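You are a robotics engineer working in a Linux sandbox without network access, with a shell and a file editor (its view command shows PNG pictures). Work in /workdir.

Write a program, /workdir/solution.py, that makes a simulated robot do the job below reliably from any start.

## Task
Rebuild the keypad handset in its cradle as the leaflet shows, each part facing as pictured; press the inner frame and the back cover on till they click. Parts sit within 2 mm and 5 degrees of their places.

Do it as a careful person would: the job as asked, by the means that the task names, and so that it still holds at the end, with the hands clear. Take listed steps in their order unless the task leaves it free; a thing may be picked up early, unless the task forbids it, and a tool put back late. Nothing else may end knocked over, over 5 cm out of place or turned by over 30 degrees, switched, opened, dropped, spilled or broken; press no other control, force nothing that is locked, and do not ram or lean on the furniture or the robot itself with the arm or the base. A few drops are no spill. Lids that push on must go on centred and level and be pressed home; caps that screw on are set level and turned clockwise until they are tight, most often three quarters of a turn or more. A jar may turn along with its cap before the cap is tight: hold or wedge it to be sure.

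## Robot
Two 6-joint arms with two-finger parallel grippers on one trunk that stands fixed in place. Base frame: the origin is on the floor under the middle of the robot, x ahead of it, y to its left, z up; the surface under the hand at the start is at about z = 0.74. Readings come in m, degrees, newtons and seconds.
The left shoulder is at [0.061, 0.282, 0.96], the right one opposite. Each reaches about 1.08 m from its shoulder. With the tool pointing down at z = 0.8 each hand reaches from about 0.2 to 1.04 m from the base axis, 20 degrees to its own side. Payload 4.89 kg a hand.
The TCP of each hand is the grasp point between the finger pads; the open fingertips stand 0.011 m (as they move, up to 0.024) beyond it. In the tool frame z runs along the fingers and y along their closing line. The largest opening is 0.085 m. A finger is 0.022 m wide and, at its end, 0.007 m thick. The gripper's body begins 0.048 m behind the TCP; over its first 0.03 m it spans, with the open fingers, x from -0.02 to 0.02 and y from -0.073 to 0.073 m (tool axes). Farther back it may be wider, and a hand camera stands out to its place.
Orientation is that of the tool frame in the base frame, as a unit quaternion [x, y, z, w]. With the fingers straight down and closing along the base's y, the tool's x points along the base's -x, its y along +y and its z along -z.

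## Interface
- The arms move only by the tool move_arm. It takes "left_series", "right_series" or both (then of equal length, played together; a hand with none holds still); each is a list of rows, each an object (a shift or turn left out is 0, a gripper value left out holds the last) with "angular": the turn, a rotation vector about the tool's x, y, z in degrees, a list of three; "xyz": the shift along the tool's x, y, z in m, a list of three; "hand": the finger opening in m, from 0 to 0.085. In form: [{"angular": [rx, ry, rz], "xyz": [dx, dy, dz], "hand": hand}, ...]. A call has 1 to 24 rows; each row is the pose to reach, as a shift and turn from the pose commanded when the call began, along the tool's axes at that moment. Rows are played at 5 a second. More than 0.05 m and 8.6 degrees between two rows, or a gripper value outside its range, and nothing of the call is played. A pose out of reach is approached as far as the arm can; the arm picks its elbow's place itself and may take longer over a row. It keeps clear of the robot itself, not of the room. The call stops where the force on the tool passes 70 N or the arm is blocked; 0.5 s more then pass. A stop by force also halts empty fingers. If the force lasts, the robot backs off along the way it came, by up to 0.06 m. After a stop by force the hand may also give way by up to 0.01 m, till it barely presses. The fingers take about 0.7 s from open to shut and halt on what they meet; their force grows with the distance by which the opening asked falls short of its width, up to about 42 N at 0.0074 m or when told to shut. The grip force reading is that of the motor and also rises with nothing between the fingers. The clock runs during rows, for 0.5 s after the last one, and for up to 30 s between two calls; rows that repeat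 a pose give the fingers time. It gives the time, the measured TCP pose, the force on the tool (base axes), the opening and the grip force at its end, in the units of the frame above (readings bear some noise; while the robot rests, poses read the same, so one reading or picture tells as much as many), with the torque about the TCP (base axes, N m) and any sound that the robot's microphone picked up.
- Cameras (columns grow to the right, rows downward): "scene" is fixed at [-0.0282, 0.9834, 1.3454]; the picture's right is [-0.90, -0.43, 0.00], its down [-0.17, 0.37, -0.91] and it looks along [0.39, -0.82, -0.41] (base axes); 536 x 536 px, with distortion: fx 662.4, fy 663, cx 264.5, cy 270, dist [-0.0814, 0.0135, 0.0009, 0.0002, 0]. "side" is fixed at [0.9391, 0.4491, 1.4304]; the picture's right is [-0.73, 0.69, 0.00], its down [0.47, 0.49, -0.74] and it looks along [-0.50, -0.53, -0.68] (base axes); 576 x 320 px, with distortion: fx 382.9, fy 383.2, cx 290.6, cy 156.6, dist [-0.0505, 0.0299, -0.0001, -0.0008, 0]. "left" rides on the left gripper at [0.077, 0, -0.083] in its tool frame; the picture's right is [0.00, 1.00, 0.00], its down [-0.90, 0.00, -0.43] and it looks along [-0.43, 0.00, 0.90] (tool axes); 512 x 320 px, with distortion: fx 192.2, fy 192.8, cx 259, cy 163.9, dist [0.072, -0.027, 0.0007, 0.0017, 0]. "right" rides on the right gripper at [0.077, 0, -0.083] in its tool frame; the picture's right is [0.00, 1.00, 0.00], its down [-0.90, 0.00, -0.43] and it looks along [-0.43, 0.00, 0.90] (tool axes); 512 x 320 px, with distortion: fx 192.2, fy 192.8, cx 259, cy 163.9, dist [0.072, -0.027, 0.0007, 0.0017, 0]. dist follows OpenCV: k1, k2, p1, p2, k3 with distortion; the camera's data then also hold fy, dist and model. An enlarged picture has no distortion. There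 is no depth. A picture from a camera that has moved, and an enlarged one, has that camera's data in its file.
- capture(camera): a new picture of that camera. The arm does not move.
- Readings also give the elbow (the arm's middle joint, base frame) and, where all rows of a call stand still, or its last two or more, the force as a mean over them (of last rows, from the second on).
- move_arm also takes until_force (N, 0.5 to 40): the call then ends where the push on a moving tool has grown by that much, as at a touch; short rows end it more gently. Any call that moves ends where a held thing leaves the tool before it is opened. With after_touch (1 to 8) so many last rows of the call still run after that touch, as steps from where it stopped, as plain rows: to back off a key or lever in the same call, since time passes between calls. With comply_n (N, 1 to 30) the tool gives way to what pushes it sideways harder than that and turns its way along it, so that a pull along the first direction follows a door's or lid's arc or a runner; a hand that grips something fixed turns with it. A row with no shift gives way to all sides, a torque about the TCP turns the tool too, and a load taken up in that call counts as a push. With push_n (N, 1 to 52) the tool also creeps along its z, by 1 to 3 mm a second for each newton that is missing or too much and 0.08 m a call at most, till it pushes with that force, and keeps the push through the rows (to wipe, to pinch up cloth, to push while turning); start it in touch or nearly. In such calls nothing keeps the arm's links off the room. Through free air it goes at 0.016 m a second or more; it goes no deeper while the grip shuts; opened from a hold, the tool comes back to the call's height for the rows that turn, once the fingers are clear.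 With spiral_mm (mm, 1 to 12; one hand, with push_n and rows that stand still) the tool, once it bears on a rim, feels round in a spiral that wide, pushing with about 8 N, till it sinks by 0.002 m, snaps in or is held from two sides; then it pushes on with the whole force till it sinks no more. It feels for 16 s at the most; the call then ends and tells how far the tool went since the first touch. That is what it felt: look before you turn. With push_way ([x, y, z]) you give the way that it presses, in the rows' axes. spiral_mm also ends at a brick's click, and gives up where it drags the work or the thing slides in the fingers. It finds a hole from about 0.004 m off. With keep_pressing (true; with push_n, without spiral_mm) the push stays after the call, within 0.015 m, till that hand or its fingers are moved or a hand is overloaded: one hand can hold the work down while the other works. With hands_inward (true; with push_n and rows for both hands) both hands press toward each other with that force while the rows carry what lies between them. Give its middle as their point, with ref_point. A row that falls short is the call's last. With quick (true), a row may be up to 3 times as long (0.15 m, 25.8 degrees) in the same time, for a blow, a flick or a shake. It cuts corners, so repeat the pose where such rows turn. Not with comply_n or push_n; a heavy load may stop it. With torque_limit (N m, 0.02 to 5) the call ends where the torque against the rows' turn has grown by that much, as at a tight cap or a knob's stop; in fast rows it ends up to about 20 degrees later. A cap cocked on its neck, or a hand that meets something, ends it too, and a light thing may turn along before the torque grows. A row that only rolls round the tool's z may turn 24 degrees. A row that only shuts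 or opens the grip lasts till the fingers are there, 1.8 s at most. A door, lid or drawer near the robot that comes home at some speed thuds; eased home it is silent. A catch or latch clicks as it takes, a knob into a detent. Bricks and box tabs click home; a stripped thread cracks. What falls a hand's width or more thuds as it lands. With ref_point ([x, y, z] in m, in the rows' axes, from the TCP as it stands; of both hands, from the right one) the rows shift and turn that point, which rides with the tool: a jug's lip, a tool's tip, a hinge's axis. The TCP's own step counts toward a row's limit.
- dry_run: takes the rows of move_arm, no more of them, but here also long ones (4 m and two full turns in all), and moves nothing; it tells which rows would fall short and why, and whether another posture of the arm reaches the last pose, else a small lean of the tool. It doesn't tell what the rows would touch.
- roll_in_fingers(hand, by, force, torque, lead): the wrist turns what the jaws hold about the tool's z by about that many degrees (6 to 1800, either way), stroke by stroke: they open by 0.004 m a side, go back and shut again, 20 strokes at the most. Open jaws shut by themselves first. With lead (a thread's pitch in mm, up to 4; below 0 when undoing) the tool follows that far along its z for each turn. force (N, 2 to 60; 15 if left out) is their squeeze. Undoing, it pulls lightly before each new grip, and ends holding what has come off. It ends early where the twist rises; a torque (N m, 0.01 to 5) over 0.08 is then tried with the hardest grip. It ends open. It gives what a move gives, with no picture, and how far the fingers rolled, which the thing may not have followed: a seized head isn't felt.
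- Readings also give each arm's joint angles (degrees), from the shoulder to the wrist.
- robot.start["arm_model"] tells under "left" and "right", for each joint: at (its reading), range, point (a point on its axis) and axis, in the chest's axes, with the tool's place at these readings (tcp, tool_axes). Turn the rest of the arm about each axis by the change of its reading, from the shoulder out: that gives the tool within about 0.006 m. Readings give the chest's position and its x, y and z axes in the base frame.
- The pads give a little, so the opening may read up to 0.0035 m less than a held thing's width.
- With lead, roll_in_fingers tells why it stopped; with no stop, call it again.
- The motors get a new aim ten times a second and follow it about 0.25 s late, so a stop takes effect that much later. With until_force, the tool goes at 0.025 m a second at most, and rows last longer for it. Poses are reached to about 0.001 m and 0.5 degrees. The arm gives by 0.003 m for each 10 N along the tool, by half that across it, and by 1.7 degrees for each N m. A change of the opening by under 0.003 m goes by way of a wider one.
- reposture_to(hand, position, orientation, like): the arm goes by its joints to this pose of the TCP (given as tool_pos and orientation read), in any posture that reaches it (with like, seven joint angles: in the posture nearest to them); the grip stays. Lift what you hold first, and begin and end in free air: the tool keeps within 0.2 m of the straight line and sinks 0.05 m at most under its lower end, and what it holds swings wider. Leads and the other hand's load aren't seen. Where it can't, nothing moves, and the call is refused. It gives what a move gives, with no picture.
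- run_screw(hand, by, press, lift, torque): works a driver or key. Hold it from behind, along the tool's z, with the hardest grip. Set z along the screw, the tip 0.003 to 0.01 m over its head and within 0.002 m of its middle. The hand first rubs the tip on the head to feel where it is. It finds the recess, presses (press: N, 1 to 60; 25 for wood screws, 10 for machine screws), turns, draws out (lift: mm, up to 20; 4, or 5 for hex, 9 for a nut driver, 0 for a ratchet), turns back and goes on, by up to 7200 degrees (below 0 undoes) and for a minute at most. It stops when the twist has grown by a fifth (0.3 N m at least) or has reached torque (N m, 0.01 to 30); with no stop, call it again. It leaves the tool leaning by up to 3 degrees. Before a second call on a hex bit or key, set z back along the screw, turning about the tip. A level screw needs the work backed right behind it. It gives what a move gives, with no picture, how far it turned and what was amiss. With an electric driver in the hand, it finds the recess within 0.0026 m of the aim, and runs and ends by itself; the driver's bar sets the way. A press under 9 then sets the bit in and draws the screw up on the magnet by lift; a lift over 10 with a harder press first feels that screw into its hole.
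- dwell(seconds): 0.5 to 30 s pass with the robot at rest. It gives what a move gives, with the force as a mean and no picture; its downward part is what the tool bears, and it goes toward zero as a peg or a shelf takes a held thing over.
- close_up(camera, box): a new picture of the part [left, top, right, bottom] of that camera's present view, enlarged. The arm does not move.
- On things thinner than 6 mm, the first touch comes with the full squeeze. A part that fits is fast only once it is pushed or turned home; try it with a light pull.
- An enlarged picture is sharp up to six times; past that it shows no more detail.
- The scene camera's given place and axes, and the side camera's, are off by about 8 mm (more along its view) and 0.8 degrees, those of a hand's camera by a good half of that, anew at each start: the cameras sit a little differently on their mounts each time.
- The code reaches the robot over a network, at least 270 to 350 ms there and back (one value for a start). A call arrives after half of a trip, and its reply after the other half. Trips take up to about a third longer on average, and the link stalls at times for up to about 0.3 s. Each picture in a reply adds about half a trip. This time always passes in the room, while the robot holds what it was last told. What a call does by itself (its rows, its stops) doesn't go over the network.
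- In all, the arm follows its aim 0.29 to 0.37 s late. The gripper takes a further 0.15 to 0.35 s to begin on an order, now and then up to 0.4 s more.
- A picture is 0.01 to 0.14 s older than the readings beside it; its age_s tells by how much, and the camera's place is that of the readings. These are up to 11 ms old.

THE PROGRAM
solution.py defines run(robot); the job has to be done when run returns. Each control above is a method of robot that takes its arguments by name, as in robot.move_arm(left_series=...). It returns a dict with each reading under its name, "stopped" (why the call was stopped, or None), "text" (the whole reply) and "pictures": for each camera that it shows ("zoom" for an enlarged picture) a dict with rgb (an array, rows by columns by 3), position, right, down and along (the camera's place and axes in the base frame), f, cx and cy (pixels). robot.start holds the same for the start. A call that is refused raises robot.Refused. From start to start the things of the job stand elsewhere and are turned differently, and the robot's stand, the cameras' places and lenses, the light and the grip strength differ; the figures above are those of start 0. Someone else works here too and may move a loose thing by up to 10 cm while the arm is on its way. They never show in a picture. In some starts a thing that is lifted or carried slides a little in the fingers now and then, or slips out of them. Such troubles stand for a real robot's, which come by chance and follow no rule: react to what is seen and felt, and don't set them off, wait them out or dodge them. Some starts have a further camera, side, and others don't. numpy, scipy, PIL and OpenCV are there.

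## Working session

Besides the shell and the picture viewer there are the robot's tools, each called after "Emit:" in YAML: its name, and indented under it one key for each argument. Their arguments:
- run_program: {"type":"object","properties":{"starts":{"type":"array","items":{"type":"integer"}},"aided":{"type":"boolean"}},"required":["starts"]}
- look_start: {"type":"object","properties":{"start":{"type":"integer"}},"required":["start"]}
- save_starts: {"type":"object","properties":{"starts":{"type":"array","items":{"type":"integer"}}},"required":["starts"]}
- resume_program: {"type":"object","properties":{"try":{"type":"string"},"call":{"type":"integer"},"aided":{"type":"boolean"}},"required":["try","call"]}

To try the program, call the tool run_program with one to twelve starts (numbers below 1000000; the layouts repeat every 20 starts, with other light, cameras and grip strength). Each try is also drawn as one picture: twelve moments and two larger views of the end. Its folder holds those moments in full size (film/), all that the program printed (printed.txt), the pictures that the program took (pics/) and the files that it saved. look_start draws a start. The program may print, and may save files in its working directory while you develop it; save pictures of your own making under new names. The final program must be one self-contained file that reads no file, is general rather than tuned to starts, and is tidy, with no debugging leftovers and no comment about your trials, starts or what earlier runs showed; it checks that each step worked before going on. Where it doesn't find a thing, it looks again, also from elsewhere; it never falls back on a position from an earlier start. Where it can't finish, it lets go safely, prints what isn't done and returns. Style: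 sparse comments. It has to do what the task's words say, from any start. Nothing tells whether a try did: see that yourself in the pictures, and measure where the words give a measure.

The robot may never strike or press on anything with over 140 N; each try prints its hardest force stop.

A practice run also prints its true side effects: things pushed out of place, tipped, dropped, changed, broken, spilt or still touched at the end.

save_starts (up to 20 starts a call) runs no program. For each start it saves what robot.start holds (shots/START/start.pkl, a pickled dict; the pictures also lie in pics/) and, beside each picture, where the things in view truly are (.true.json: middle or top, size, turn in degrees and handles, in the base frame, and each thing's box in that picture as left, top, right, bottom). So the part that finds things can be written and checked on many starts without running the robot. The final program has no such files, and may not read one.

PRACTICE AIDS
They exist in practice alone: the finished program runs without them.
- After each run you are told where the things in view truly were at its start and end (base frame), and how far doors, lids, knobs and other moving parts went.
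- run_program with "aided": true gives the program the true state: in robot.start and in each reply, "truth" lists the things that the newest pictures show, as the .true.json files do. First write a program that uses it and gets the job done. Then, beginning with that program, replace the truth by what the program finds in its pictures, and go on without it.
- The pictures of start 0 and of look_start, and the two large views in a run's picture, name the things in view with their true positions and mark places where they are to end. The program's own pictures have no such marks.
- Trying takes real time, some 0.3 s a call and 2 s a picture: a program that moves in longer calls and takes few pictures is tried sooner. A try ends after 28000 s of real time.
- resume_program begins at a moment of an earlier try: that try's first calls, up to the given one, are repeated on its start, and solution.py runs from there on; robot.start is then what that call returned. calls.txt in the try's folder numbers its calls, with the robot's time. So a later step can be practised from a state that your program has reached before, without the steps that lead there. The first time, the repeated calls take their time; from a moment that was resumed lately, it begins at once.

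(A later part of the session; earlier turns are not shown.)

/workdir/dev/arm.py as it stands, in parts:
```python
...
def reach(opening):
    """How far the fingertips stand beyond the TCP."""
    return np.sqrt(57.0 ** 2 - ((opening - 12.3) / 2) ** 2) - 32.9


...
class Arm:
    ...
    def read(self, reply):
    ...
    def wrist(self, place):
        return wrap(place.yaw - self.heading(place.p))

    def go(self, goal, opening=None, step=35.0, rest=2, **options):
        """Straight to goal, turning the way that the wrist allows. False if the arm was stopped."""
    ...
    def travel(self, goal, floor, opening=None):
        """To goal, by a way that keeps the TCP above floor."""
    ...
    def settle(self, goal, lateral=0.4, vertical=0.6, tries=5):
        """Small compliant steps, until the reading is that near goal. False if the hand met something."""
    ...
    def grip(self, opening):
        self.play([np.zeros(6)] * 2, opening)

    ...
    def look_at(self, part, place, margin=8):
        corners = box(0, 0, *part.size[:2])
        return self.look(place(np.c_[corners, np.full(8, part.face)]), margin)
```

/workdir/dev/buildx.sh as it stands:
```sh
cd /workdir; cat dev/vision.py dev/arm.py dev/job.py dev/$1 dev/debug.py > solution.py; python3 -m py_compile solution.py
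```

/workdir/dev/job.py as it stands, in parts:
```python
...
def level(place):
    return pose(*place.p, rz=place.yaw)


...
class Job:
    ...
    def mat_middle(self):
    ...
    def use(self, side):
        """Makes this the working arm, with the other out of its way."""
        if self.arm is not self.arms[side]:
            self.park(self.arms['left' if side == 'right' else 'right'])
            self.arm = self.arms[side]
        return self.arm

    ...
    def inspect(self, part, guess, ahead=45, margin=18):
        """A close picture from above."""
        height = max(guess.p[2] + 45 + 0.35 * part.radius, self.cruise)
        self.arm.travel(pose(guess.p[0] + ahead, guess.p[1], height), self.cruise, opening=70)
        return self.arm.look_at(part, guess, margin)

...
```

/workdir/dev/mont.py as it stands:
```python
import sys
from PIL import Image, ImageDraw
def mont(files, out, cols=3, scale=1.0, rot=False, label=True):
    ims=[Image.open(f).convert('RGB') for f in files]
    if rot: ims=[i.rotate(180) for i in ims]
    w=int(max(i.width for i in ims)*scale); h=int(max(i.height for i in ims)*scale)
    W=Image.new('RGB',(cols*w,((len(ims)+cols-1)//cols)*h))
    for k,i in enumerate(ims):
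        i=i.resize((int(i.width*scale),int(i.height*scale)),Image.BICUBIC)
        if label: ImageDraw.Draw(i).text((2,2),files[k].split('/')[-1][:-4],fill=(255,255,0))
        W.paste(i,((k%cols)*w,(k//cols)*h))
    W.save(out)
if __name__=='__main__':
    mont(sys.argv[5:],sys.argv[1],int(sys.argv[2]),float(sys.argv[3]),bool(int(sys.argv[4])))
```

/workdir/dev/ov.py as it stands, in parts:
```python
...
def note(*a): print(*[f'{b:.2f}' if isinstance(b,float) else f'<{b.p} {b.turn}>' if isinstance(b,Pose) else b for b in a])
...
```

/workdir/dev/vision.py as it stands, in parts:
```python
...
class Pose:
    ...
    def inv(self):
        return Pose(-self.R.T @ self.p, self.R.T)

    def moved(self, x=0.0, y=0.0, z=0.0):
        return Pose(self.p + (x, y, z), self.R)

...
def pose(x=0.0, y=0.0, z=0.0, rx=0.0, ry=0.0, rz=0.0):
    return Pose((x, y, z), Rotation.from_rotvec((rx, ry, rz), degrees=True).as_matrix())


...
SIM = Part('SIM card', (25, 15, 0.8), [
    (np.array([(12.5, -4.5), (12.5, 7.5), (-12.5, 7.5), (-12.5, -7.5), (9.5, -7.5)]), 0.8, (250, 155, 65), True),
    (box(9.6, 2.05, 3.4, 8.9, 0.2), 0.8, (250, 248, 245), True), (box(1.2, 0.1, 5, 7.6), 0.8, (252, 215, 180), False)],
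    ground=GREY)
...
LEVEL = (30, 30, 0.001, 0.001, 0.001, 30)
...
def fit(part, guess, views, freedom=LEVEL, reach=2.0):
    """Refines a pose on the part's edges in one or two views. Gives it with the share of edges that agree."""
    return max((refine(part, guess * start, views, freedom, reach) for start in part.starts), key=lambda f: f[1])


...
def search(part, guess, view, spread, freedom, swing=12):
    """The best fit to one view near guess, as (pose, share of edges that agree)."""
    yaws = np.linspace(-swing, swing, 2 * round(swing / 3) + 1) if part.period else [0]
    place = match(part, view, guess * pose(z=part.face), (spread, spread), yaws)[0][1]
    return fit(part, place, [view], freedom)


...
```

```bash
cd /workdir; sh dev/show.sh 027_start24 0 9999 2>/dev/null | grep -n -A22 -e "---- SIM" | head -40 | cut -c1-260; cat dev/show.sh; cat dev/ov.py; cat dev/digest.py
```

```text
1004:[434 v123 779s] ---- SIM card ((0.68 [ 477.16 -120.32  754.93] 0) (0.15 [ 406.7  -111.21  754.93] -17) (0.14 [ 569.48 -314.08  754.93] 137))
1005-[438 v125 787s] find SIM card 4 <[ 478.42 -120.06  754.05] [ 0.57 -1.82  0.14]> 1.00 0.83
1006-[440 v126 790s] before <[ 478.04 -120.11  754.93] [ 0.   -0.   -0.05]> <[-0.18 -0.05 -0.  ] [ 0.  -0.  -0.1]> 0.94
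1007-[442 v126 794s] gripped 14.80 8.40 <[ 0.04 -0.41  0.12] [-0.    0.11 -0.05]>
1008-[443 v127 794s] load <[ 0.27 -0.09  0.  ] [ 0.  -0.  -0.1]> 0.66 14.80
1009-[447 v128 800s] in hand [-0.01  0.02  0.03] 0.99 0.99 14.80
1010-[457 v128 814s] DROP <[-0.07 -0.46  6.62] [0.11 0.14 0.09]> [459.01  49.65 775.95] [-0.6 -0.2  1. ] None
1011-[457 v128 814s] down <[-0.07 -0.46  6.62] [0.11 0.14 0.09]> [-0.6 -0.2  1. ] 0
1012-[463 v130 823s] find SIM card 2 <[458.9   51.96 769.94] [ 5.33 -0.81 -0.13]> 0.97 0.77
1013-[463 v130 823s] RESULT SIM card <[-0.19  1.84  0.6 ] [ 5.34 -0.81  0.06]>
1014-[470 v130 836s] SHIFT SIM card [0.1  0.29 0.08] [-0.7  0.3  3.3] 13.90 0.20
1015-[476 v131 844s] track <[ 0.42 -0.79  0.  ] [-0.    0.   -0.04]> 0.64 [463.85  49.3  761.83]
1016-[480 v133 849s] find SIM card 2 <[465.66  62.1  770.76] [ 0.3  -0.84 -0.7 ]> 0.24 0.17
1017-[480 v133 849s] find SIM card 13 <[459.94  61.98 771.95] [-2.7   2.66 -0.18]> 0.45 0.15
1018-[480 v133 849s] RESULT SIM card None
1019-[482 v134 854s] track <[-0.16  0.08  0.  ] [ 0.   -0.   -0.01]> 0.79 [463.68  49.39 761.83]
1020:[484 v135 857s] ---- SIM card ((0.25 [322.18 -66.77 754.93] -3) (0.24 [323.39 -56.45 754.93] -31) (0.23 [324.   -77.1  754.93] -31))
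1021-[488 v137 865s] find SIM card 4 <[318.46 -49.15 764.68] [-0.    0.    0.03]> 0.00 0.02
1022-[488 v137 865s] find SIM card 26 <[324.41 -47.26 745.74] [-24.41  -0.41  -7.88]> 0.11 -0.01
1023:[490 v138 871s] ---- SIM card ((0.36 [321.57  88.   754.93] -3) (0.35 [321.57  77.06 754.93] -3) (0.34 [321.57  66.13 754.93] -3))
1024-[494 v140 879s] find SIM card 4 <[318.42  99.66 766.21] [-0.  0.  0.]> 0.00 -0.07
1025-[494 v140 879s] find SIM card 26 <[329.32 106.75 729.09] [-15.6   -4.08  -7.48]> 0.17 -0.12
1026-[498 v142 886s] find SIM card 4 <[319.56  94.29 761.88] [-0.    0.    0.09]> 0.00 -0.10
1027-[498 v142 886s] find SIM card 26 <[319.69  93.97 745.44] [  2.62   2.87 179.14]> 0.11 -0.13
1028-[502 v144 894s] find SIM card 4 <[320.05  83.6  760.2 ] [-0.    0.   -0.04]> 0.00 -0.06
1029-[502 v144 894s] find SIM card 26 <[316.65  77.98 757.65] [-19.53  -9.63  -5.06]> 0.15 -0.10
1030:[504 v145 901s] ---- SIM card ((0.31 [ 321.57 -217.9   754.93] -3) (0.29 [ 322.18 -228.23  754.93] -3) (0.28 [ 323.39 -207.58  754.93] -31))
1031-[508 v147 909s] find SIM card 4 <[ 318.95 -201.    763.87] [-0.    0.   -0.09]> 0.00 0.04
1032-[508 v147 909s] find SIM card 26 <[ 324.43 -199.96  745.59] [-27.94  -0.23  -8.54]> 0.06 0.00
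1033-[512 v149 917s] find SIM card 4 <[ 320.43 -210.58  759.05] [-0.    0.   -0.21]> 0.00 0.01
1034-[512 v149 917s] find SIM card 26 <[ 324.15 -211.95  746.61] [-19.39  -0.72  -6.36]> 0.14 -0.02
1035-[516 v151 924s] find SIM card 4 <[ 317.51 -190.92  769.47] [ 0.96 -0.55  0.28]> 0.00 0.06
1036-[516 v151 924s] find SIM card 26 <[ 324.41 -189.01  748.07] [-19.62  13.52  -8.73]> 0.12 0.00
1037:[518 v152 930s] ---- SIM card ((0.09 [ 375.98 -109.62  754.93] 69) (0.08 [ 400.28 -106.58  754.93] 41) (0.08 [ 371.73 -270.58  754.93] 69))
1038:[521 v153 938s] ---- SIM card ((0.27 [321.57 254.22 754.93] -3) (0.27 [320.96 299.17 754.93] -3) (0.25 [323.39 264.55 754.93] -31))
1039-[525 v155 946s] find SIM card 4 <[324.05 254.1  746.95] [-0.63  1.11 -0.2 ]> 0.17 -0.12
1040-[525 v155 946s] find SIM card 26 <[324.05 254.1  746.95] [-0.63  1.11 -0.2 ]> 0.17 -0.12
1041-[529 v157 953s] find SIM card 4 <[324.35 299.14 746.17] [-0.18  1.21  0.09]> 0.17 -0.07
1042-[529 v157 953s] find SIM card 26 <[324.35 299.14 746.17] [-0.18  1.21  0.09]> 0.17 -0.07
1043:[531 v158 959s] ---- SIM card ((0.08 [383.88 371.17 754.93] -127) (0.07 [400.28 370.56 754.93] -127) (0.06 [356.54 371.17 754.93] -127))
echo "=========== $1 calls $2-$3"; awk -v a=$2 -v b=$3 '{ if ($1 ~ /^[0-9]+$/) n=$1; if (n>=a && n<=b) print }' /workdir/runs/$1/trace.txt | sed -e "s/; the commanded pose is now the measured one//; s/'comply_n': 8, 'until_force': 6/C/; s/'camera': //" | cut -c1-230; awk -v a=$2 -v b=$3 '{ n=substr($1,2)+0; if (n>=a && n<=b) print }' /workdir/runs/$1/log.txt | cut -c1-200
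import sys, pickle, numpy as np, cv2
exec(''.join(open(f'/workdir/dev/{n}.py').read() for n in ('vision','arm','job')))
def note(*a): print(*[f'{b:.2f}' if isinstance(b,float) else f'<{b.p} {b.turn}>' if isinstance(b,Pose) else b for b in a])
np.set_printoptions(precision=2, suppress=True, linewidth=200)
def load(run, i):
    d = pickle.load(open(f'{run}/views.pkl', 'rb'))[i]
    rgb = cv2.imread(f'{run}/v{i:03d}.png')[::-1, ::-1, ::-1]
    v = View(dict(rgb=rgb, f=d['f'][0], fy=d['f'][1], cx=d['centre'][0], cy=d['centre'][1], dist=d['dist']), Pose(*d['eye']))
    v.hand = Pose(*d['hand'])
    return v
def overlay(part, place, v, k=3, span=0.6):
    img = cv2.resize(v.rgb.astype(np.uint8), None, fx=k, fy=k, interpolation=cv2.INTER_CUBIC)
    e = find_edges(part, place, v, span)
    pts = v.project(place(part.edges_from(place.inv()(v.eye.p))[0]))
    ok = np.zeros(len(pts), bool); ok[e[4]] = np.abs(misfit(v, e, place)) < 0.25
    for p, good, hit in zip(pts, ok, e[4]):
        cv2.circle(img, tuple(int(round((c + 0.5) * k - 0.5)) for c in p), 1, (0, 255, 0) if good else (255, 255, 0) if hit else (255, 0, 0), -1)
    return img[::-1, ::-1, ::-1]
def sheet(imgs, cols, out='/tmp/m.png'):
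    while len(imgs) % cols: imgs.append(np.zeros_like(imgs[0]))
    cv2.imwrite(out, np.vstack([np.hstack(imgs[i:i + cols]) for i in range(0, len(imgs), cols)]))
import re,glob,sys
for d in sorted(glob.glob(f'/workdir/runs/{sys.argv[1]}_start*'),key=lambda s:int(s.split('start')[1])):
    print('==',d.split('/')[-1]); line='';part=None
    for l in open(d+'/log.txt'):
        n=l[1:].split()[0] if l[0]=='[' else ''
        m=re.search(r'---- (.*?) \(\(',l)
        if m:
            if m[1]!=part:
                if re.search('SAB|MISS|SHIFT|HIGH|SLID|STOP|wig|met|None|Trace',line): print('  ',line)
                part=m[1]; line=f'{part[:7]}@{n}:'
            else: line+=' look'
        m=re.search(r'(SABOTAGE|RESULT) .*?<\[(.*?)\] \[(.*?)\]>',l)
        if m:
            p=[float(v) for v in (m[2]+' '+m[3]).split()]
            line+=f' {m[1][:3]}({p[0]:.1f},{p[1]:.1f},t{(p[3]**2+p[4]**2)**.5:.0f},y{p[5]:.0f})'
        if 'RESULT' in l and 'None' in l: line+=' None'
        m=re.search(r'(FEEL|HIGH) \D+?(-?[\d.]+) \[',l)
        if m: line+=f' {m[1]}{m[2]}'
        if 'SHIFT' in l: line+=' SHIFT'
        if 'WIGGLE' in l: line+=' wig'
        if 'met something' in l and 'MISS' not in l: line+=' met'
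        m=re.search(r'SLID \[(.*?)\]',l)
        if m: line+=' SLID('+','.join(f'{float(v):.1f}' for v in m[1].split())+')'
        m=re.search(r'(MISS|STOPPED) (.*)',l)
        if m: line+=f' {m[1]}@{n}[{m[2][:28]}]'
        if 'Traceback' in l: line+=' Traceback'
    print('  ',line)
```

```bash
cd /workdir; grep -n "TRUE" runs/027_start24/trace.txt | grep -i "sim" | head; grep -c . runs/027_start24/trace.txt; grep -n -B3 -A8 "^457 " runs/027_start24/trace.txt | cut -c1-260; python3 dev/mont.py /tmp/m.png 3 1 0 runs/027_start24/v124.png runs/027_start24/v125.png runs/027_start24/v126.png runs/027_start24/v127.png runs/027_start24/v128.png runs/027_start24/v130.png
```

```text
11:      TRUE orange sim card [ 478. -120.  755.] (-90.0, 0)
555:      TRUE orange sim card [ 478. -120.  756.] (-90.0, 1)
560:      TRUE orange sim card [458.  50. 783.] (-90.0, 1)
575:      TRUE orange sim card [459.  52. 771.] (-90.0, 5)
595:      TRUE orange sim card [459.  62. 771.] (89.0, 180)
840
567-454 810.3 right 2 [ 0.13 -0.24  0.17] [ 0.38 -0.15  0.  ] None {'comply_n': 8, 'until_force': 6} -> [458.2  50.7 795.5] [-0.5, 0.6, 0.3] 0.0148 8.8 []
568-455 811.7 right 2 [-0.09 -0.22  0.08] [-0.41  0.15  0.  ] None {'comply_n': 8, 'until_force': 6} -> [459.2  51.  795.3] [-0.1, -0.1, 0.0] 0.0148 8.5 []
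569-456 813.1 right 2 [ 0.15 -0.4   0.03] [-0.44  0.15  0.  ] None {'comply_n': 8, 'until_force': 6} -> [458.7  49.6 794.9] [-1.3, 0.7, 0.3] 0.0148 8.5 []
570:457 814.5 right 2 [-0.1   0.1  -0.17] [ 0.47 -0.15  0.  ] None {'comply_n': 8, 'until_force': 6} -> [458.8  49.7 795.4] [-0.6, -0.2, 1.0] 0.0148 8.7 []
571-458 816.3 right 2 [0. 0. 0.] [0. 0. 0.] 0.0195 {} -> [458.8  49.7 795.4] [-0.1, -0.8, -0.4] 0.0192 0.0 []
572-459 818.1 right 4 [  0.02   0.02 -12.  ] [0. 0. 0.] None {'comply_n': 8, 'until_force': 6} -> [458.9  49.6 808. ] [-1.1, 0.4, -0.9] 0.0192 0.1 []
573-460 820.3 right 3 [ -0.16   0.54 -11.43] [ 0.11 -0.11  0.  ] 0.07 {} -> [459.   50.4 818.9] [0.6, 1.2, -0.5] 0.0708 0.0 []
574-461 close_up {'camera': 'right', 'box': [211, 152, 313, 216]} []
575-      TRUE orange sim card [459.  52. 771.] (-90.0, 5)
576-462 822.6 right 4 [-45.21  -0.33  -0.15] [-0.31  0.47  0.11] 0.07 {} -> [504.4  50.1 819.8] [0.3, -0.1, -0.3] 0.0708 0.1 []
577-463 close_up {'camera': 'right', 'box': [205, 90, 321, 163]} []
578-464 825.4 right 2 [45.41  0.14  6.04] [-0.02 -0.15  0.31] 0.02371116477390216 {} -> [459.4  50.4 813.3] [0.7, -0.7, 0.4] 0.024 0.1 []
```

View /tmp/m.png

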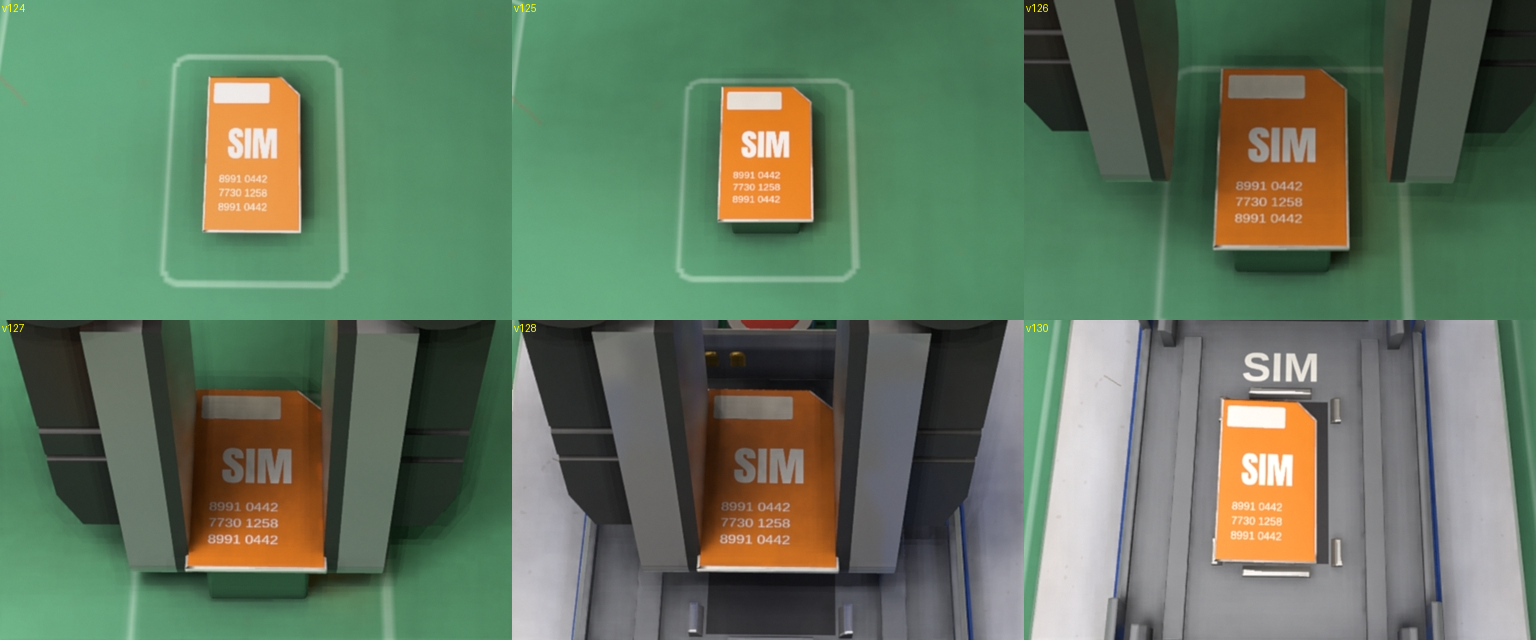

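```bash
cd /workdir; cat > dev/e8.py <<'EOF'

def truth(rep, name):
    tr = rep['truth']
    if isinstance(tr, dict): tr = tr.get('things', sum([v for v in tr.values() if isinstance(v, list)], []))
    for t in tr:
        if name in t['name']:
            return pose(*(1000 * np.array(t['centre'][:2])), 755, rz=t['yaw'] + 90)

def run(robot):
    job = Job(robot)
    job.middle = job.mat_middle()
    arm = job.use('right')
    job.cruise = 814
    arm.travel(pose(job.middle[0], job.middle[1] - 180, 960), 830, opening=85)
    home = truth(robot.capture(camera='right'), 'sim card')
    view = job.inspect(SIM, home)
    place = search(SIM, home, view, 6, LEVEL)[0]
    home = place
    note('home', home)
    w = 15
    modes = [('step', -4.5), ('ramp', -4.5), ('step', -2.6), ('ramp', -2.6)]
    for n in range(12):
        mode, tip = modes[n % 4]
        hold = min([pose(0, 0, tip + reach(w), rz=t) for t in (0, 180)], key=lambda h: abs(arm.wrist(place * h)))
        arm.travel((place * hold).moved(z=12), 790, opening=23)
        place, score = search(SIM, place, arm.look_at(SIM, place), 4, LEVEL, 6)
        if score < 0.5:
            note('lost', score); break
        arm.settle(place * hold, 0.7, 0.45)
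        arm.grip(12)
        arm.settle((place * hold).moved(z=3), 1, 1, tries=1)
        arm.settle((home * hold).moved(z=-tip + 2.2), 0.6, 0.6, tries=3)
        held = Pose((arm.at * hold.inv()).p, (arm.at * hold.inv()).R)
        a, s1 = fit(SIM, held, [arm.look_at(SIM, held, 12)], LEVEL)
        if mode == 'step':
            arm.grip(w + 4.5)
        else:
            rows = [{'xyz': [0, 0, 0], 'angular': [0, 0, 0], 'hand': h / 1000} for h in list(np.linspace(13, 16.5, 20)) + [17.2, 18, 19, 19.5]]
            arm.read(robot.move_arm(right_series=rows))
        arm.go(arm.at.moved(z=8), opening=30, step=4)
        place, s2 = search(SIM, level(Pose((*a.p[:2], 755), a.R)), arm.look_at(SIM, home, 20), 8, LEVEL, 15)
        note('TEST', mode, tip, a.inv() * place, s1, s2)
EOF
sh dev/buildx.sh e8.py
```

```text
(no output)
```

Emit:
run_program:
  starts: [20,21,22,23,24,25]
  aided: true

```text
start 20: the program ran to its end; ended at 91 s after 62 calls; force stops 0; side effects: none; picture: runs/028_start20/film.png
truly, at the start (base frame, m): white keypad middle [0.463, 0.145, 0.756], turned -90.0 degrees; silver display middle [0.563, 0.145, 0.756], turned -90.0 degrees; small black earpiece middle [0.588, 0.215, 0.756], turned -90.0 degrees; green main board middle [0.513, 0.295, 0.756], turned -90.0 degrees; square phone camera middle [0.513, 0.215, 0.758], turned -90.0 degrees; round vibration motor middle [0.438, 0.215, 0.757], turned -90.0 degrees; gold loudspeaker middle [0.593, -0.12, 0.757], turned -90.0 degrees; orange sim card middle [0.528, -0.12, 0.755], turned -90.0 degrees; yellow battery middle [0.443, -0.12, 0.758], turned -90.0 degrees; grey inner frame middle [0.513, -0.045, 0.759], turned -90.0 degrees; blue back cover middle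 [0.537, -0.29, 0.753], turned -26.0 degrees; blue front shell middle [0.513, 0.05, 0.767], turned -90.0 degrees; aluminium cradle middle [0.513, 0.05, 0.757], turned -90.0 degrees; green work board middle [0.513, 0.05, 0.747], turned -90.0 degrees; keypad phone leaflet middle [0.803, -0.01, 0.873], turned -85.0 degrees
truly, at the end (base frame, m): white keypad middle [0.463, 0.143, 0.756], turned -90.0 degrees; silver display middle [0.563, 0.143, 0.756], turned -90.0 degrees; small black earpiece middle [0.588, 0.213, 0.756], turned -90.0 degrees; green main board middle [0.513, 0.293, 0.756], turned -90.0 degrees; square phone camera middle [0.513, 0.213, 0.758], turned -90.0 degrees; round vibration motor middle [0.438, 0.213, 0.757], turned -90.0 degrees; gold loudspeaker middle [0.593, -0.123, 0.757], turned -90.0 degrees; orange sim card middle [0.533, -0.123, 0.755], turned -92.0 degrees; yellow battery middle [0.443, -0.122, 0.758], turned -90.0 degrees; grey inner frame middle [0.513, -0.047, 0.759], turned -90.0 degrees; blue back cover middle [0.537, -0.293, 0.753], turned -26.0 degrees; blue front shell middle [0.513, 0.047, 0.767], turned -90.0 degrees; aluminium cradle middle [0.513, 0.047, 0.757], turned -90.0 degrees; green work board middle [0.513, 0.047, 0.747], turned -90.0 degrees; keypad phone leaflet middle [0.803, -0.01, 0.873], turned -85.0 degrees

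start 21: the program ran to its end; ended at 87 s after 56 calls; force stops 0; side effects: none; picture: runs/028_start21/film.png
truly, at the start (base frame, m): white keypad middle [0.363, 0.145, 0.756], turned -90.0 degrees; silver display middle [0.463, 0.145, 0.756], turned -90.0 degrees; small black earpiece middle [0.488, 0.215, 0.756], turned -90.0 degrees; green main board middle [0.413, 0.295, 0.756], turned -90.0 degrees; square phone camera middle [0.413, 0.215, 0.758], turned -90.0 degrees; round vibration motor middle [0.338, 0.215, 0.757], turned -90.0 degrees; gold loudspeaker middle [0.493, -0.12, 0.757], turned -90.0 degrees; orange sim card middle [0.428, -0.12, 0.755], turned -90.0 degrees; yellow battery middle [0.343, -0.12, 0.758], turned -90.0 degrees; grey inner frame middle [0.413, -0.045, 0.759], turned -90.0 degrees; blue back cover middle [0.399, -0.234, 0.755], turned 8.0 degrees; keypad phone leaflet middle [0.706, -0.022, 0.873], turned -103.0 degrees; yellow spares carton middle [0.917, -0.422, 0.815], turned -86.0 degrees; white spares carton middle [0.92, -0.415, 0.785], turned -93.0 degrees; teal spares carton middle [0.918, -0.42, 0.755], turned -88.0 degrees; blue front shell middle [0.413, 0.05, 0.767], turned -90.0 degrees
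truly, at the end (base frame, m): white keypad middle [0.363, 0.149, 0.756], turned -90.0 degrees; silver display middle [0.463, 0.149, 0.756], turned -90.0 degrees; small black earpiece middle [0.488, 0.219, 0.756], turned -90.0 degrees; green main board middle [0.413, 0.299, 0.756], turned -90.0 degrees; square phone camera middle [0.413, 0.219, 0.758], turned -90.0 degrees; round vibration motor middle [0.338, 0.219, 0.757], turned -90.0 degrees; gold loudspeaker middle [0.493, -0.116, 0.757], turned -90.0 degrees; orange sim card middle [0.428, -0.123, 0.753], turned -90.0 degrees; yellow battery middle [0.343, -0.116, 0.758], turned -90.0 degrees; grey inner frame middle [0.413, -0.041, 0.759], turned -90.0 degrees; blue back cover middle [0.399, -0.23, 0.755], turned 8.0 degrees; blue front shell middle [0.413, 0.054, 0.767], turned -90.0 degrees; aluminium cradle middle [0.413, 0.055, 0.757], turned -90.0 degrees; green work board middle [0.413, 0.055, 0.747], turned -90.0 degrees; keypad phone leaflet middle [0.706, -0.022, 0.873], turned -103.0 degrees

start 22: the program ran to its end; ended at 13 s after 8 calls; force stops 0; side effects: none; picture: runs/028_start22/film.png
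truly, at the start (base frame, m): white keypad middle [0.363, 0.045, 0.756], turned -90.0 degrees; silver display middle [0.463, 0.045, 0.756], turned -90.0 degrees; small black earpiece middle [0.488, 0.115, 0.756], turned -90.0 degrees; green main board middle [0.413, 0.195, 0.756], turned -90.0 degrees; square phone camera middle [0.413, 0.115, 0.758], turned -90.0 degrees; round vibration motor middle [0.338, 0.115, 0.757], turned -90.0 degrees; gold loudspeaker middle [0.493, -0.22, 0.757], turned -90.0 degrees; orange sim card middle [0.428, -0.22, 0.755], turned -90.0 degrees; yellow battery middle [0.343, -0.22, 0.758], turned -90.0 degrees; grey inner frame middle [0.413, -0.145, 0.759], turned -90.0 degrees; blue back cover middle [0.345, -0.334, 0.755], turned -4.0 degrees; keypad phone leaflet middle [0.717, -0.092, 0.873], turned -89.0 degrees; blue front shell middle [0.413, -0.05, 0.767], turned -90.0 degrees; aluminium cradle middle [0.413, -0.05, 0.757], turned -90.0 degrees; green work board middle [0.413, -0.05, 0.747], turned -90.0 degrees
truly, at the end (base frame, m): white keypad middle [0.363, 0.045, 0.756], turned -90.0 degrees; silver display middle [0.463, 0.045, 0.756], turned -90.0 degrees; small black earpiece middle [0.488, 0.115, 0.756], turned -90.0 degrees; green main board middle [0.413, 0.195, 0.756], turned -90.0 degrees; square phone camera middle [0.413, 0.115, 0.758], turned -90.0 degrees; round vibration motor middle [0.338, 0.115, 0.757], turned -90.0 degrees; gold loudspeaker middle [0.493, -0.22, 0.757], turned -90.0 degrees; orange sim card middle [0.428, -0.22, 0.755], turned -90.0 degrees; yellow battery middle [0.343, -0.22, 0.758], turned -90.0 degrees; grey inner frame middle [0.413, -0.145, 0.759], turned -90.0 degrees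; blue back cover middle [0.345, -0.334, 0.755], turned -4.0 degrees; blue front shell middle [0.413, -0.05, 0.767], turned -90.0 degrees; aluminium cradle middle [0.413, -0.05, 0.757], turned -90.0 degrees; green work board middle [0.413, -0.05, 0.747], turned -90.0 degrees; keypad phone leaflet middle [0.717, -0.092, 0.873], turned -89.0 degrees

start 23: the program ran to its end; ended at 206 s after 137 calls; force stops 0; side effects: none; picture: runs/028_start23/film.png
truly, at the start (base frame, m): white keypad middle [0.363, 0.145, 0.756], turned -90.0 degrees; silver display middle [0.463, 0.145, 0.756], turned -90.0 degrees; small black earpiece middle [0.488, 0.215, 0.756], turned -90.0 degrees; green main board middle [0.413, 0.295, 0.756], turned -90.0 degrees; square phone camera middle [0.413, 0.215, 0.758], turned -90.0 degrees; round vibration motor middle [0.338, 0.215, 0.757], turned -90.0 degrees; gold loudspeaker middle [0.493, -0.12, 0.757], turned -90.0 degrees; orange sim card middle [0.428, -0.12, 0.755], turned -90.0 degrees; yellow battery middle [0.343, -0.12, 0.758], turned -90.0 degrees; grey inner frame middle [0.413, -0.045, 0.759], turned -90.0 degrees; blue back cover middle [0.431, -0.182, 0.755], turned 84.0 degrees; keypad phone leaflet middle [0.713, 0.087, 0.873], turned -79.0 degrees; blue front shell middle [0.413, 0.05, 0.767], turned -90.0 degrees; aluminium cradle middle [0.413, 0.05, 0.757], turned -90.0 degrees; green work board middle [0.413, 0.05, 0.747], turned -90.0 degrees
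truly, at the end (base frame, m): white keypad middle [0.363, 0.146, 0.756], turned -90.0 degrees; silver display middle [0.463, 0.146, 0.756], turned -90.0 degrees; small black earpiece middle [0.488, 0.216, 0.756], turned -90.0 degrees; green main board middle [0.413, 0.296, 0.756], turned -90.0 degrees; square phone camera middle [0.413, 0.216, 0.758], turned -90.0 degrees; round vibration motor middle [0.338, 0.216, 0.757], turned -90.0 degrees; gold loudspeaker middle [0.493, -0.119, 0.757], turned -90.0 degrees; orange sim card middle [0.425, -0.119, 0.755], turned -88.0 degrees; yellow battery middle [0.343, -0.119, 0.758], turned -90.0 degrees; grey inner frame middle [0.413, -0.044, 0.759], turned -90.0 degrees; blue back cover middle [0.431, -0.181, 0.755], turned 84.0 degrees; blue front shell middle [0.413, 0.051, 0.767], turned -90.0 degrees; aluminium cradle middle [0.413, 0.051, 0.757], turned -90.0 degrees; green work board middle [0.413, 0.051, 0.747], turned -90.0 degrees; keypad phone leaflet middle [0.713, 0.087, 0.873], turned -79.0 degrees

start 24: the program ran to its end; ended at 220 s after 140 calls; force stops 0; side effects: none; picture: runs/028_start24/film.png
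truly, at the start (base frame, m): white keypad middle [0.413, 0.145, 0.756], turned -90.0 degrees; silver display middle [0.513, 0.145, 0.756], turned -90.0 degrees; small black earpiece middle [0.538, 0.215, 0.756], turned -90.0 degrees; green main board middle [0.463, 0.295, 0.756], turned -90.0 degrees; square phone camera middle [0.463, 0.215, 0.758], turned -90.0 degrees; round vibration motor middle [0.388, 0.215, 0.757], turned -90.0 degrees; gold loudspeaker middle [0.543, -0.12, 0.757], turned -90.0 degrees; orange sim card middle [0.478, -0.12, 0.755], turned -90.0 degrees; yellow battery middle [0.393, -0.12, 0.758], turned -90.0 degrees; grey inner frame middle [0.463, -0.045, 0.759], turned -90.0 degrees; blue back cover middle [0.51, -0.283, 0.753], turned 69.0 degrees; keypad phone leaflet middle [0.733, 0.128, 0.873], turned -88.0 degrees; blue front shell middle [0.463, 0.05, 0.767], turned -90.0 degrees; aluminium cradle middle [0.463, 0.05, 0.757], turned -90.0 degrees; green work board middle [0.463, 0.05, 0.747], turned -90.0 degrees
truly, at the end (base frame, m): white keypad middle [0.413, 0.147, 0.756], turned -90.0 degrees; silver display middle [0.513, 0.148, 0.756], turned -90.0 degrees; small black earpiece middle [0.538, 0.218, 0.756], turned -90.0 degrees; green main board middle [0.463, 0.297, 0.756], turned -90.0 degrees; square phone camera middle [0.463, 0.217, 0.758], turned -90.0 degrees; round vibration motor middle [0.388, 0.217, 0.757], turned -90.0 degrees; gold loudspeaker middle [0.543, -0.117, 0.757], turned -90.0 degrees; orange sim card middle [0.477, -0.117, 0.755], turned -92.0 degrees; yellow battery middle [0.393, -0.118, 0.758], turned -90.0 degrees; grey inner frame middle [0.463, -0.043, 0.759], turned -90.0 degrees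; blue back cover middle [0.51, -0.281, 0.753], turned 69.0 degrees; blue front shell middle [0.463, 0.053, 0.767], turned -90.0 degrees; aluminium cradle middle [0.463, 0.053, 0.757], turned -90.0 degrees; green work board middle [0.463, 0.053, 0.747], turned -90.0 degrees; keypad phone leaflet middle [0.733, 0.128, 0.873], turned -88.0 degrees

start 25: the program ran to its end; ended at 213 s after 139 calls; force stops 0; side effects: none; picture: runs/028_start25/film.png
truly, at the start (base frame, m): white keypad middle [0.413, 0.045, 0.756], turned -90.0 degrees; silver display middle [0.513, 0.045, 0.756], turned -90.0 degrees; small black earpiece middle [0.538, 0.115, 0.756], turned -90.0 degrees; green main board middle [0.463, 0.195, 0.756], turned -90.0 degrees; square phone camera middle [0.463, 0.115, 0.758], turned -90.0 degrees; round vibration motor middle [0.388, 0.115, 0.757], turned -90.0 degrees; gold loudspeaker middle [0.543, -0.22, 0.757], turned -90.0 degrees; orange sim card middle [0.478, -0.22, 0.755], turned -90.0 degrees; yellow battery middle [0.393, -0.22, 0.758], turned -90.0 degrees; grey inner frame middle [0.463, -0.145, 0.759], turned -90.0 degrees; blue back cover middle [0.568, -0.333, 0.755], turned 1.0 degrees; keypad phone leaflet middle [0.758, -0.028, 0.873], turned -94.0 degrees; blue front shell middle [0.463, -0.05, 0.767], turned -90.0 degrees; aluminium cradle middle [0.463, -0.05, 0.757], turned -90.0 degrees; green work board middle [0.463, -0.05, 0.747], turned -90.0 degrees
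truly, at the end (base frame, m): white keypad middle [0.413, 0.047, 0.756], turned -90.0 degrees; silver display middle [0.513, 0.047, 0.756], turned -90.0 degrees; small black earpiece middle [0.538, 0.117, 0.756], turned -90.0 degrees; green main board middle [0.463, 0.197, 0.756], turned -90.0 degrees; square phone camera middle [0.463, 0.117, 0.758], turned -90.0 degrees; round vibration motor middle [0.388, 0.117, 0.757], turned -90.0 degrees; gold loudspeaker middle [0.543, -0.218, 0.757], turned -90.0 degrees; orange sim card middle [0.478, -0.218, 0.755], turned -94.0 degrees; yellow battery middle [0.393, -0.218, 0.758], turned -90.0 degrees; grey inner frame middle [0.463, -0.143, 0.759], turned -90.0 degrees; blue back cover middle [0.568, -0.33, 0.755], turned 1.0 degrees; blue front shell middle [0.463, -0.048, 0.767], turned -90.0 degrees; aluminium cradle middle [0.463, -0.048, 0.757], turned -90.0 degrees; green work board middle [0.463, -0.048, 0.747], turned -90.0 degrees; keypad phone leaflet middle [0.758, -0.028, 0.873], turned -94.0 degrees
```

```bash
cd /workdir; for s in 20 21 22 23 24 25; do echo == $s; cut -c1-200 runs/028_start$s/log.txt; done; sed -n 1,200p runs/028_start20/trace.txt | grep -v TRUE | sed -n 5,32p | cut -c1-220; grep -n "work board" runs/028_start20/trace.txt
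```

```text
== 20
[5 v0 8s] home <[ 527.8  -122.55  755.  ] [-0.    0.   -2.74]>
[17 v3 24s] TEST step -4.50 <[ 0.84 -0.29 -2.83] [ 0.35 -0.34 -0.25]> 0.41 0.56
[28 v6 44s] TEST ramp -4.50 <[ 1.22 -0.39 -6.22] [ 0.11  0.   -0.99]> 0.40 0.56
[38 v9 56s] TEST step -2.60 <[ 0.88 -0.71 -4.61] [-0.24  0.1  -2.88]> 0.42 0.47
[50 v12 76s] TEST ramp -2.60 <[ 1.31 -0.38 -4.72] [ 0.24 -0.22  0.22]> 0.42 0.56
[60 v15 89s] TEST step -4.50 <[ 1.23 -0.71 -6.9 ] [-0.34 -0.24  0.59]> 0.45 0.56
[62 v16 91s] lost 0.48
== 21
[5 v0 8s] home <[ 434.62 -116.22  755.  ] [ 0.   -0.    0.15]>
[18 v3 26s] TEST step -4.50 <[-0.33  3.36 -7.09] [0.45 0.24 4.18]> 0.29 0.90
[30 v6 47s] TEST ramp -4.50 <[-0.17  3.58 -7.29] [ 0.34 -0.    3.12]> 0.28 0.91
[41 v9 62s] TEST step -2.60 <[-0.69  3.58 -4.51] [0.11 0.   1.03]> 0.28 0.92
[53 v12 83s] TEST ramp -2.60 <[-0.55 -2.59 -4.63] [  0.22   0.13 -14.31]> 0.10 0.16
[56 v13 86s] lost 0.15
== 22
[5 v0 8s] home <[ 430.77 -217.07  755.  ] [ 0.   -0.    1.16]>
[8 v1 12s] lost 0.45
== 23
[5 v0 8s] home <[ 435.64 -118.51  755.  ] [-0.   -0.    0.29]>
[16 v3 22s] TEST step -4.50 <[-0.65  1.04 -6.81] [ 0.11 -0.   -1.11]> 0.52 0.66
[27 v6 41s] TEST ramp -4.50 <[-0.77  0.66 -7.12] [ 0.11 -0.35  0.69]> 0.55 0.66
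[38 v9 54s] TEST step -2.60 <[-0.57  0.57 -4.54] [-0.46 -0.11  1.44]> 0.56 0.66
[51 v12 76s] TEST ramp -2.60 <[-0.74  0.67 -4.12] [-0.   -0.11  2.07]> 0.57 0.66
[61 v15 89s] TEST step -4.50 <[-0.54 -0.05 -6.62] [-0.11  0.12  2.66]> 0.51 0.66
[72 v18 108s] TEST ramp -4.50 <[-0.49  0.71 -7.13] [-0.34  0.   -0.8 ]> 0.57 0.66
[82 v21 121s] TEST step -2.60 <[-0.51  0.48 -5.11] [ 0.23 -0.23 -2.02]> 0.59 0.62
[94 v24 142s] TEST ramp -2.60 <[-0.56  0.5  -5.01] [ 0.23 -0.12 -1.54]> 0.55 0.63
[104 v27 154s] TEST step -4.50 <[-1.23 -0.17 -6.71] [-0.01  0.23  0.7 ]> 0.53 0.66
[115 v30 172s] TEST ramp -4.50 <[-0.77  0.64 -7.21] [ 0.11  0.12 -2.43]> 0.49 0.65
[127 v33 188s] TEST step -2.60 <[-0.47  0.86 -4.23] [-0.34 -0.11 -1.25]> 0.53 0.66
[137 v36 205s] TEST ramp -2.60 <[-0.19  0.14 -5.01] [0.23 0.11 1.49]> 0.53 0.66
== 24
[5 v0 9s] home <[ 481.13 -117.54  755.  ] [-0.   -0.   -0.16]>
[18 v3 27s] TEST step -4.50 <[-0.14  0.2  -7.31] [0.11 0.   2.62]> 0.63 0.77
[30 v6 48s] TEST ramp -4.50 <[-0.75  0.25 -7.12] [ 0.   -0.23  0.32]> 0.54 0.69
[41 v9 62s] TEST step -2.60 <[-0.55  0.45 -4.72] [-0.11  0.11 -0.23]> 0.60 0.81
[52 v12 82s] TEST ramp -2.60 <[-0.3  -0.17 -5.32] [-0.    0.11 -0.94]> 0.58 0.77
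[63 v15 97s] TEST step -4.50 <[-0.73  0.34 -7.21] [0.11 0.23 0.71]> 0.53 0.78
[73 v18 115s] TEST ramp -4.50 <[-0.52  0.34 -6.51] [ 0.23 -0.46  0.87]> 0.57 0.75
[84 v21 129s] TEST step -2.60 <[-0.63  0.58 -5.04] [-0.46  0.23  0.64]> 0.55 0.77
[95 v24 149s] TEST ramp -2.60 <[-0.28  0.15 -5.2 ] [ 0.34 -0.12  2.24]> 0.59 0.69
[106 v27 163s] TEST step -4.50 <[-0.37  0.24 -6.92] [-0.12  0.11  0.63]> 0.58 0.77
[117 v30 182s] TEST ramp -4.50 <[-0.19  0.29 -6.82] [-0.11 -0.12  0.26]> 0.57 0.77
[128 v33 197s] TEST step -2.60 <[-1.62 -1.11 -5.02] [-0.11 -0.11  0.1 ]> 0.57 0.70
[140 v36 219s] TEST ramp -2.60 <[-0.61  0.63 -4.9 ] [ 0.34  0.12 -0.87]> 0.55 0.68
== 25
[5 v0 8s] home <[ 478.18 -217.93  755.  ] [ 0.  -0.   0.4]>
[17 v3 25s] TEST step -4.50 <[ 0.76  0.23 -7.12] [-0.    0.    0.33]> 0.60 0.95
[27 v6 43s] TEST ramp -4.50 <[-0.28  0.51 -6.41] [0.22 0.12 3.42]> 0.61 0.91
[37 v9 56s] TEST step -2.60 <[-0.01  0.87 -5.11] [0.23 0.01 3.23]> 0.59 0.91
[47 v12 72s] TEST ramp -2.60 <[ 0.21  0.11 -4.73] [-0.34 -0.23 -1.25]> 0.68 0.91
[58 v15 86s] TEST step -4.50 <[-0.72  0.24 -6.21] [ 0.23 -0.    1.72]> 0.61 0.92
[70 v18 107s] TEST ramp -4.50 <[-0.07 -0.17 -7.32] [-0.12 -0.23  1.42]> 0.63 0.91
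[82 v21 123s] TEST step -2.60 <[-0.45  0.81 -4.42] [ 0.12 -0.34  4.37]> 0.61 0.94
[94 v24 143s] TEST ramp -2.60 <[-0.39  0.34 -5.01] [ 0.11 -0.34  0.38]> 0.72 0.92
[105 v27 157s] TEST step -4.50 <[ 0.08  0.52 -6.72] [-0.11  0.11 -0.75]> 0.69 0.95
[117 v30 178s] TEST ramp -4.50 <[-0.    0.76 -7.31] [0.11 0.11 6.17]> 0.56 0.90
[128 v33 192s] TEST step -2.60 <[-0.02  0.33 -4.71] [ 0.11  0.11 -0.03]> 0.60 0.91
[139 v36 212s] TEST ramp -2.60 <[ 0.28 -0.18 -4.83] [-0.34 -0.12 -3.2 ]> 0.61 0.96
5 close_up {'camera': 'right', 'box': [200, 84, 314, 155]} []
6 10.8 right 2 [45.84 -3.96 22.52] [0.01 0.1  2.73] 0.023 {} -> [ 527.6 -122.   792.6] [-0.1, -0.6, 0.2] 0.0228 0.1 []
7 12.3 right 3 [-0.22 -0.54  6.02] [0.  0.  0.1] 0.023 {} -> [ 527.1 -123.4  787.5] [-0.1, -0.2, -0.5] 0.0228 0.0 []
8 close_up {'camera': 'right', 'box': [218, 166, 303, 219]} []
9 14.6 right 4 [ 3.72  0.97 12.94] [ 0.01  0.05 -2.18] None {'comply_n': 8, 'until_force': 6} -> [ 523.2 -122.3  773.7] [-0.4, 0.3, 0.2] 0.0228 0.1 []
10 15.9 right 2 [-0.1   0.03 -0.44] [0.23 0.15 0.  ] None {'comply_n': 8, 'until_force': 6} -> [ 523.8 -122.   774.9] [-0.1, -0.1, -0.8] 0.0228 0.1 []
11 17.6 right 2 [0. 0. 0.] [0. 0. 0.] 0.012 {} -> [ 523.6 -121.2  774.8] [0.0, 0.5, 0.3] 0.0147 13.8 []
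12 18.9 right 1 [ 0.21 -1.06 -2.77] [0. 0. 0.] None {'comply_n': 8, 'until_force': 6} -> [ 523.1 -121.   776.4] [0.1, 1.0, -0.3] 0.0147 13.4 ["stopped in row 1 (right hand): the force on the tool changed by as much as wa
13 20.2 right 2 [-4.68 -1.55 -4.9 ] [-0.35 -0.34  2.39] None {'comply_n': 8, 'until_force': 6} -> [ 523.5 -121.2  777.4] [-1.1, 0.1, 1.3] 0.0147 13.6 ["stopped in row 2 (right hand): the force on the tool changed by as m
14 close_up {'camera': 'right', 'box': [214, 175, 304, 231]} []
15 22.6 right 2 [0. 0. 0.] [0. 0. 0.] 0.0195 {} -> [ 523.6 -121.1  777. ] [0.6, 0.7, 0.1] 0.0192 0.0 []
16 24.3 right 4 [ 0.05 -0.05 -8.  ] [0. 0. 0.] 0.03 {} -> [ 523.6 -121.   784.7] [-0.5, 0.1, -1.4] 0.0299 0.1 []
17 close_up {'camera': 'right', 'box': [201, 164, 314, 235]} []
18 26.4 right 3 [ 0.48 -2.27 -1.84] [-0.3  -0.25  0.54] 0.023 {} -> [ 523.2 -123.2  786.9] [0.3, -0.4, -0.4] 0.0231 0.1 []
19 close_up {'camera': 'right', 'box': [216, 165, 302, 219]} []
20 28.7 right 4 [-0.03 -0.34 12.23] [-0.14  0.2   1.36] None {'comply_n': 8, 'until_force': 6} -> [ 523.1 -123.   774.4] [0.4, -0.3, 1.7] 0.0231 0.0 []
21 30.0 right 2 [-0.03 -0.33 -0.09] [ 0.1  -0.46  0.47] None {'comply_n': 8, 'until_force': 6} -> [ 523.6 -124.1  774.5] [0.3, 0.4, -1.0] 0.0231 0.0 []
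22 31.7 right 2 [0. 0. 0.] [0. 0. 0.] 0.012 {} -> [ 523.6 -121.3  774.7] [1.5, 6.8, 0.3] 0.0146 13.6 []
23 33.1 right 1 [ 0.3  -2.36 -2.91] [0. 0. 0.] None {'comply_n': 8, 'until_force': 6} -> [ 523.1 -122.8  776.3] [0.3, 0.1, 0.5] 0.0146 13.3 ["stopped in row 1 (right hand): the force on the tool changed by as much as was
24 34.4 right 2 [-4.7   0.58 -4.95] [ 0.47  0.33 -0.82] None {'comply_n': 8, 'until_force': 6} -> [ 527.5 -122.4  780.8] [-0.2, -0.1, -0.4] 0.0146 12.9 []
25 close_up {'camera': 'right', 'box': [214, 175, 304, 231]} []
26 41.7 right 24 [0 0 0] [0 0 0] 0.0195 {} -> [ 527.4 -122.3  780.8] [0.2, 1.0, -0.4] 0.0194 0.0 []
27 43.5 right 4 [-0.02 -0.02 -8.  ] [0. 0. 0.] 0.03 {} -> [ 528.6 -122.8  788.3] [1.3, -0.1, -0.2] 0.0299 0.1 []
28 close_up {'camera': 'right', 'box': [203, 155, 315, 225]} []
29 45.6 right 3 [ 1.43 -2.   -0.18] [-0.11  0.16  1.64] 0.023 {} -> [ 526.7 -124.3  789.3] [-0.5, -0.2, -0.7] 0.0232 0.1 []
30 close_up {'camera': 'right', 'box': [215, 164, 301, 218]} []
31 47.8 right 4 [-0.26 -0.44 12.7 ] [0. 0. 0.] None {'comply_n': 8, 'until_force': 6} -> [ 526.9 -124.2  776.5] [0.3, -0.5, -1.3] 0.0232 0.1 []
32 49.5 right 2 [0. 0. 0.] [0. 0. 0.] 0.012 {} -> [ 527.  -122.8  777. ] [1.5, 7.2, -0.3] 0.0145 14.4 []
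17:      TRUE green work board [513.  50. 747.] (-90.0, 0)
57:      TRUE green work board [513.  48. 747.] (-90.0, 0)
103:      TRUE green work board [513.  47. 747.] (-90.0, 0)
```

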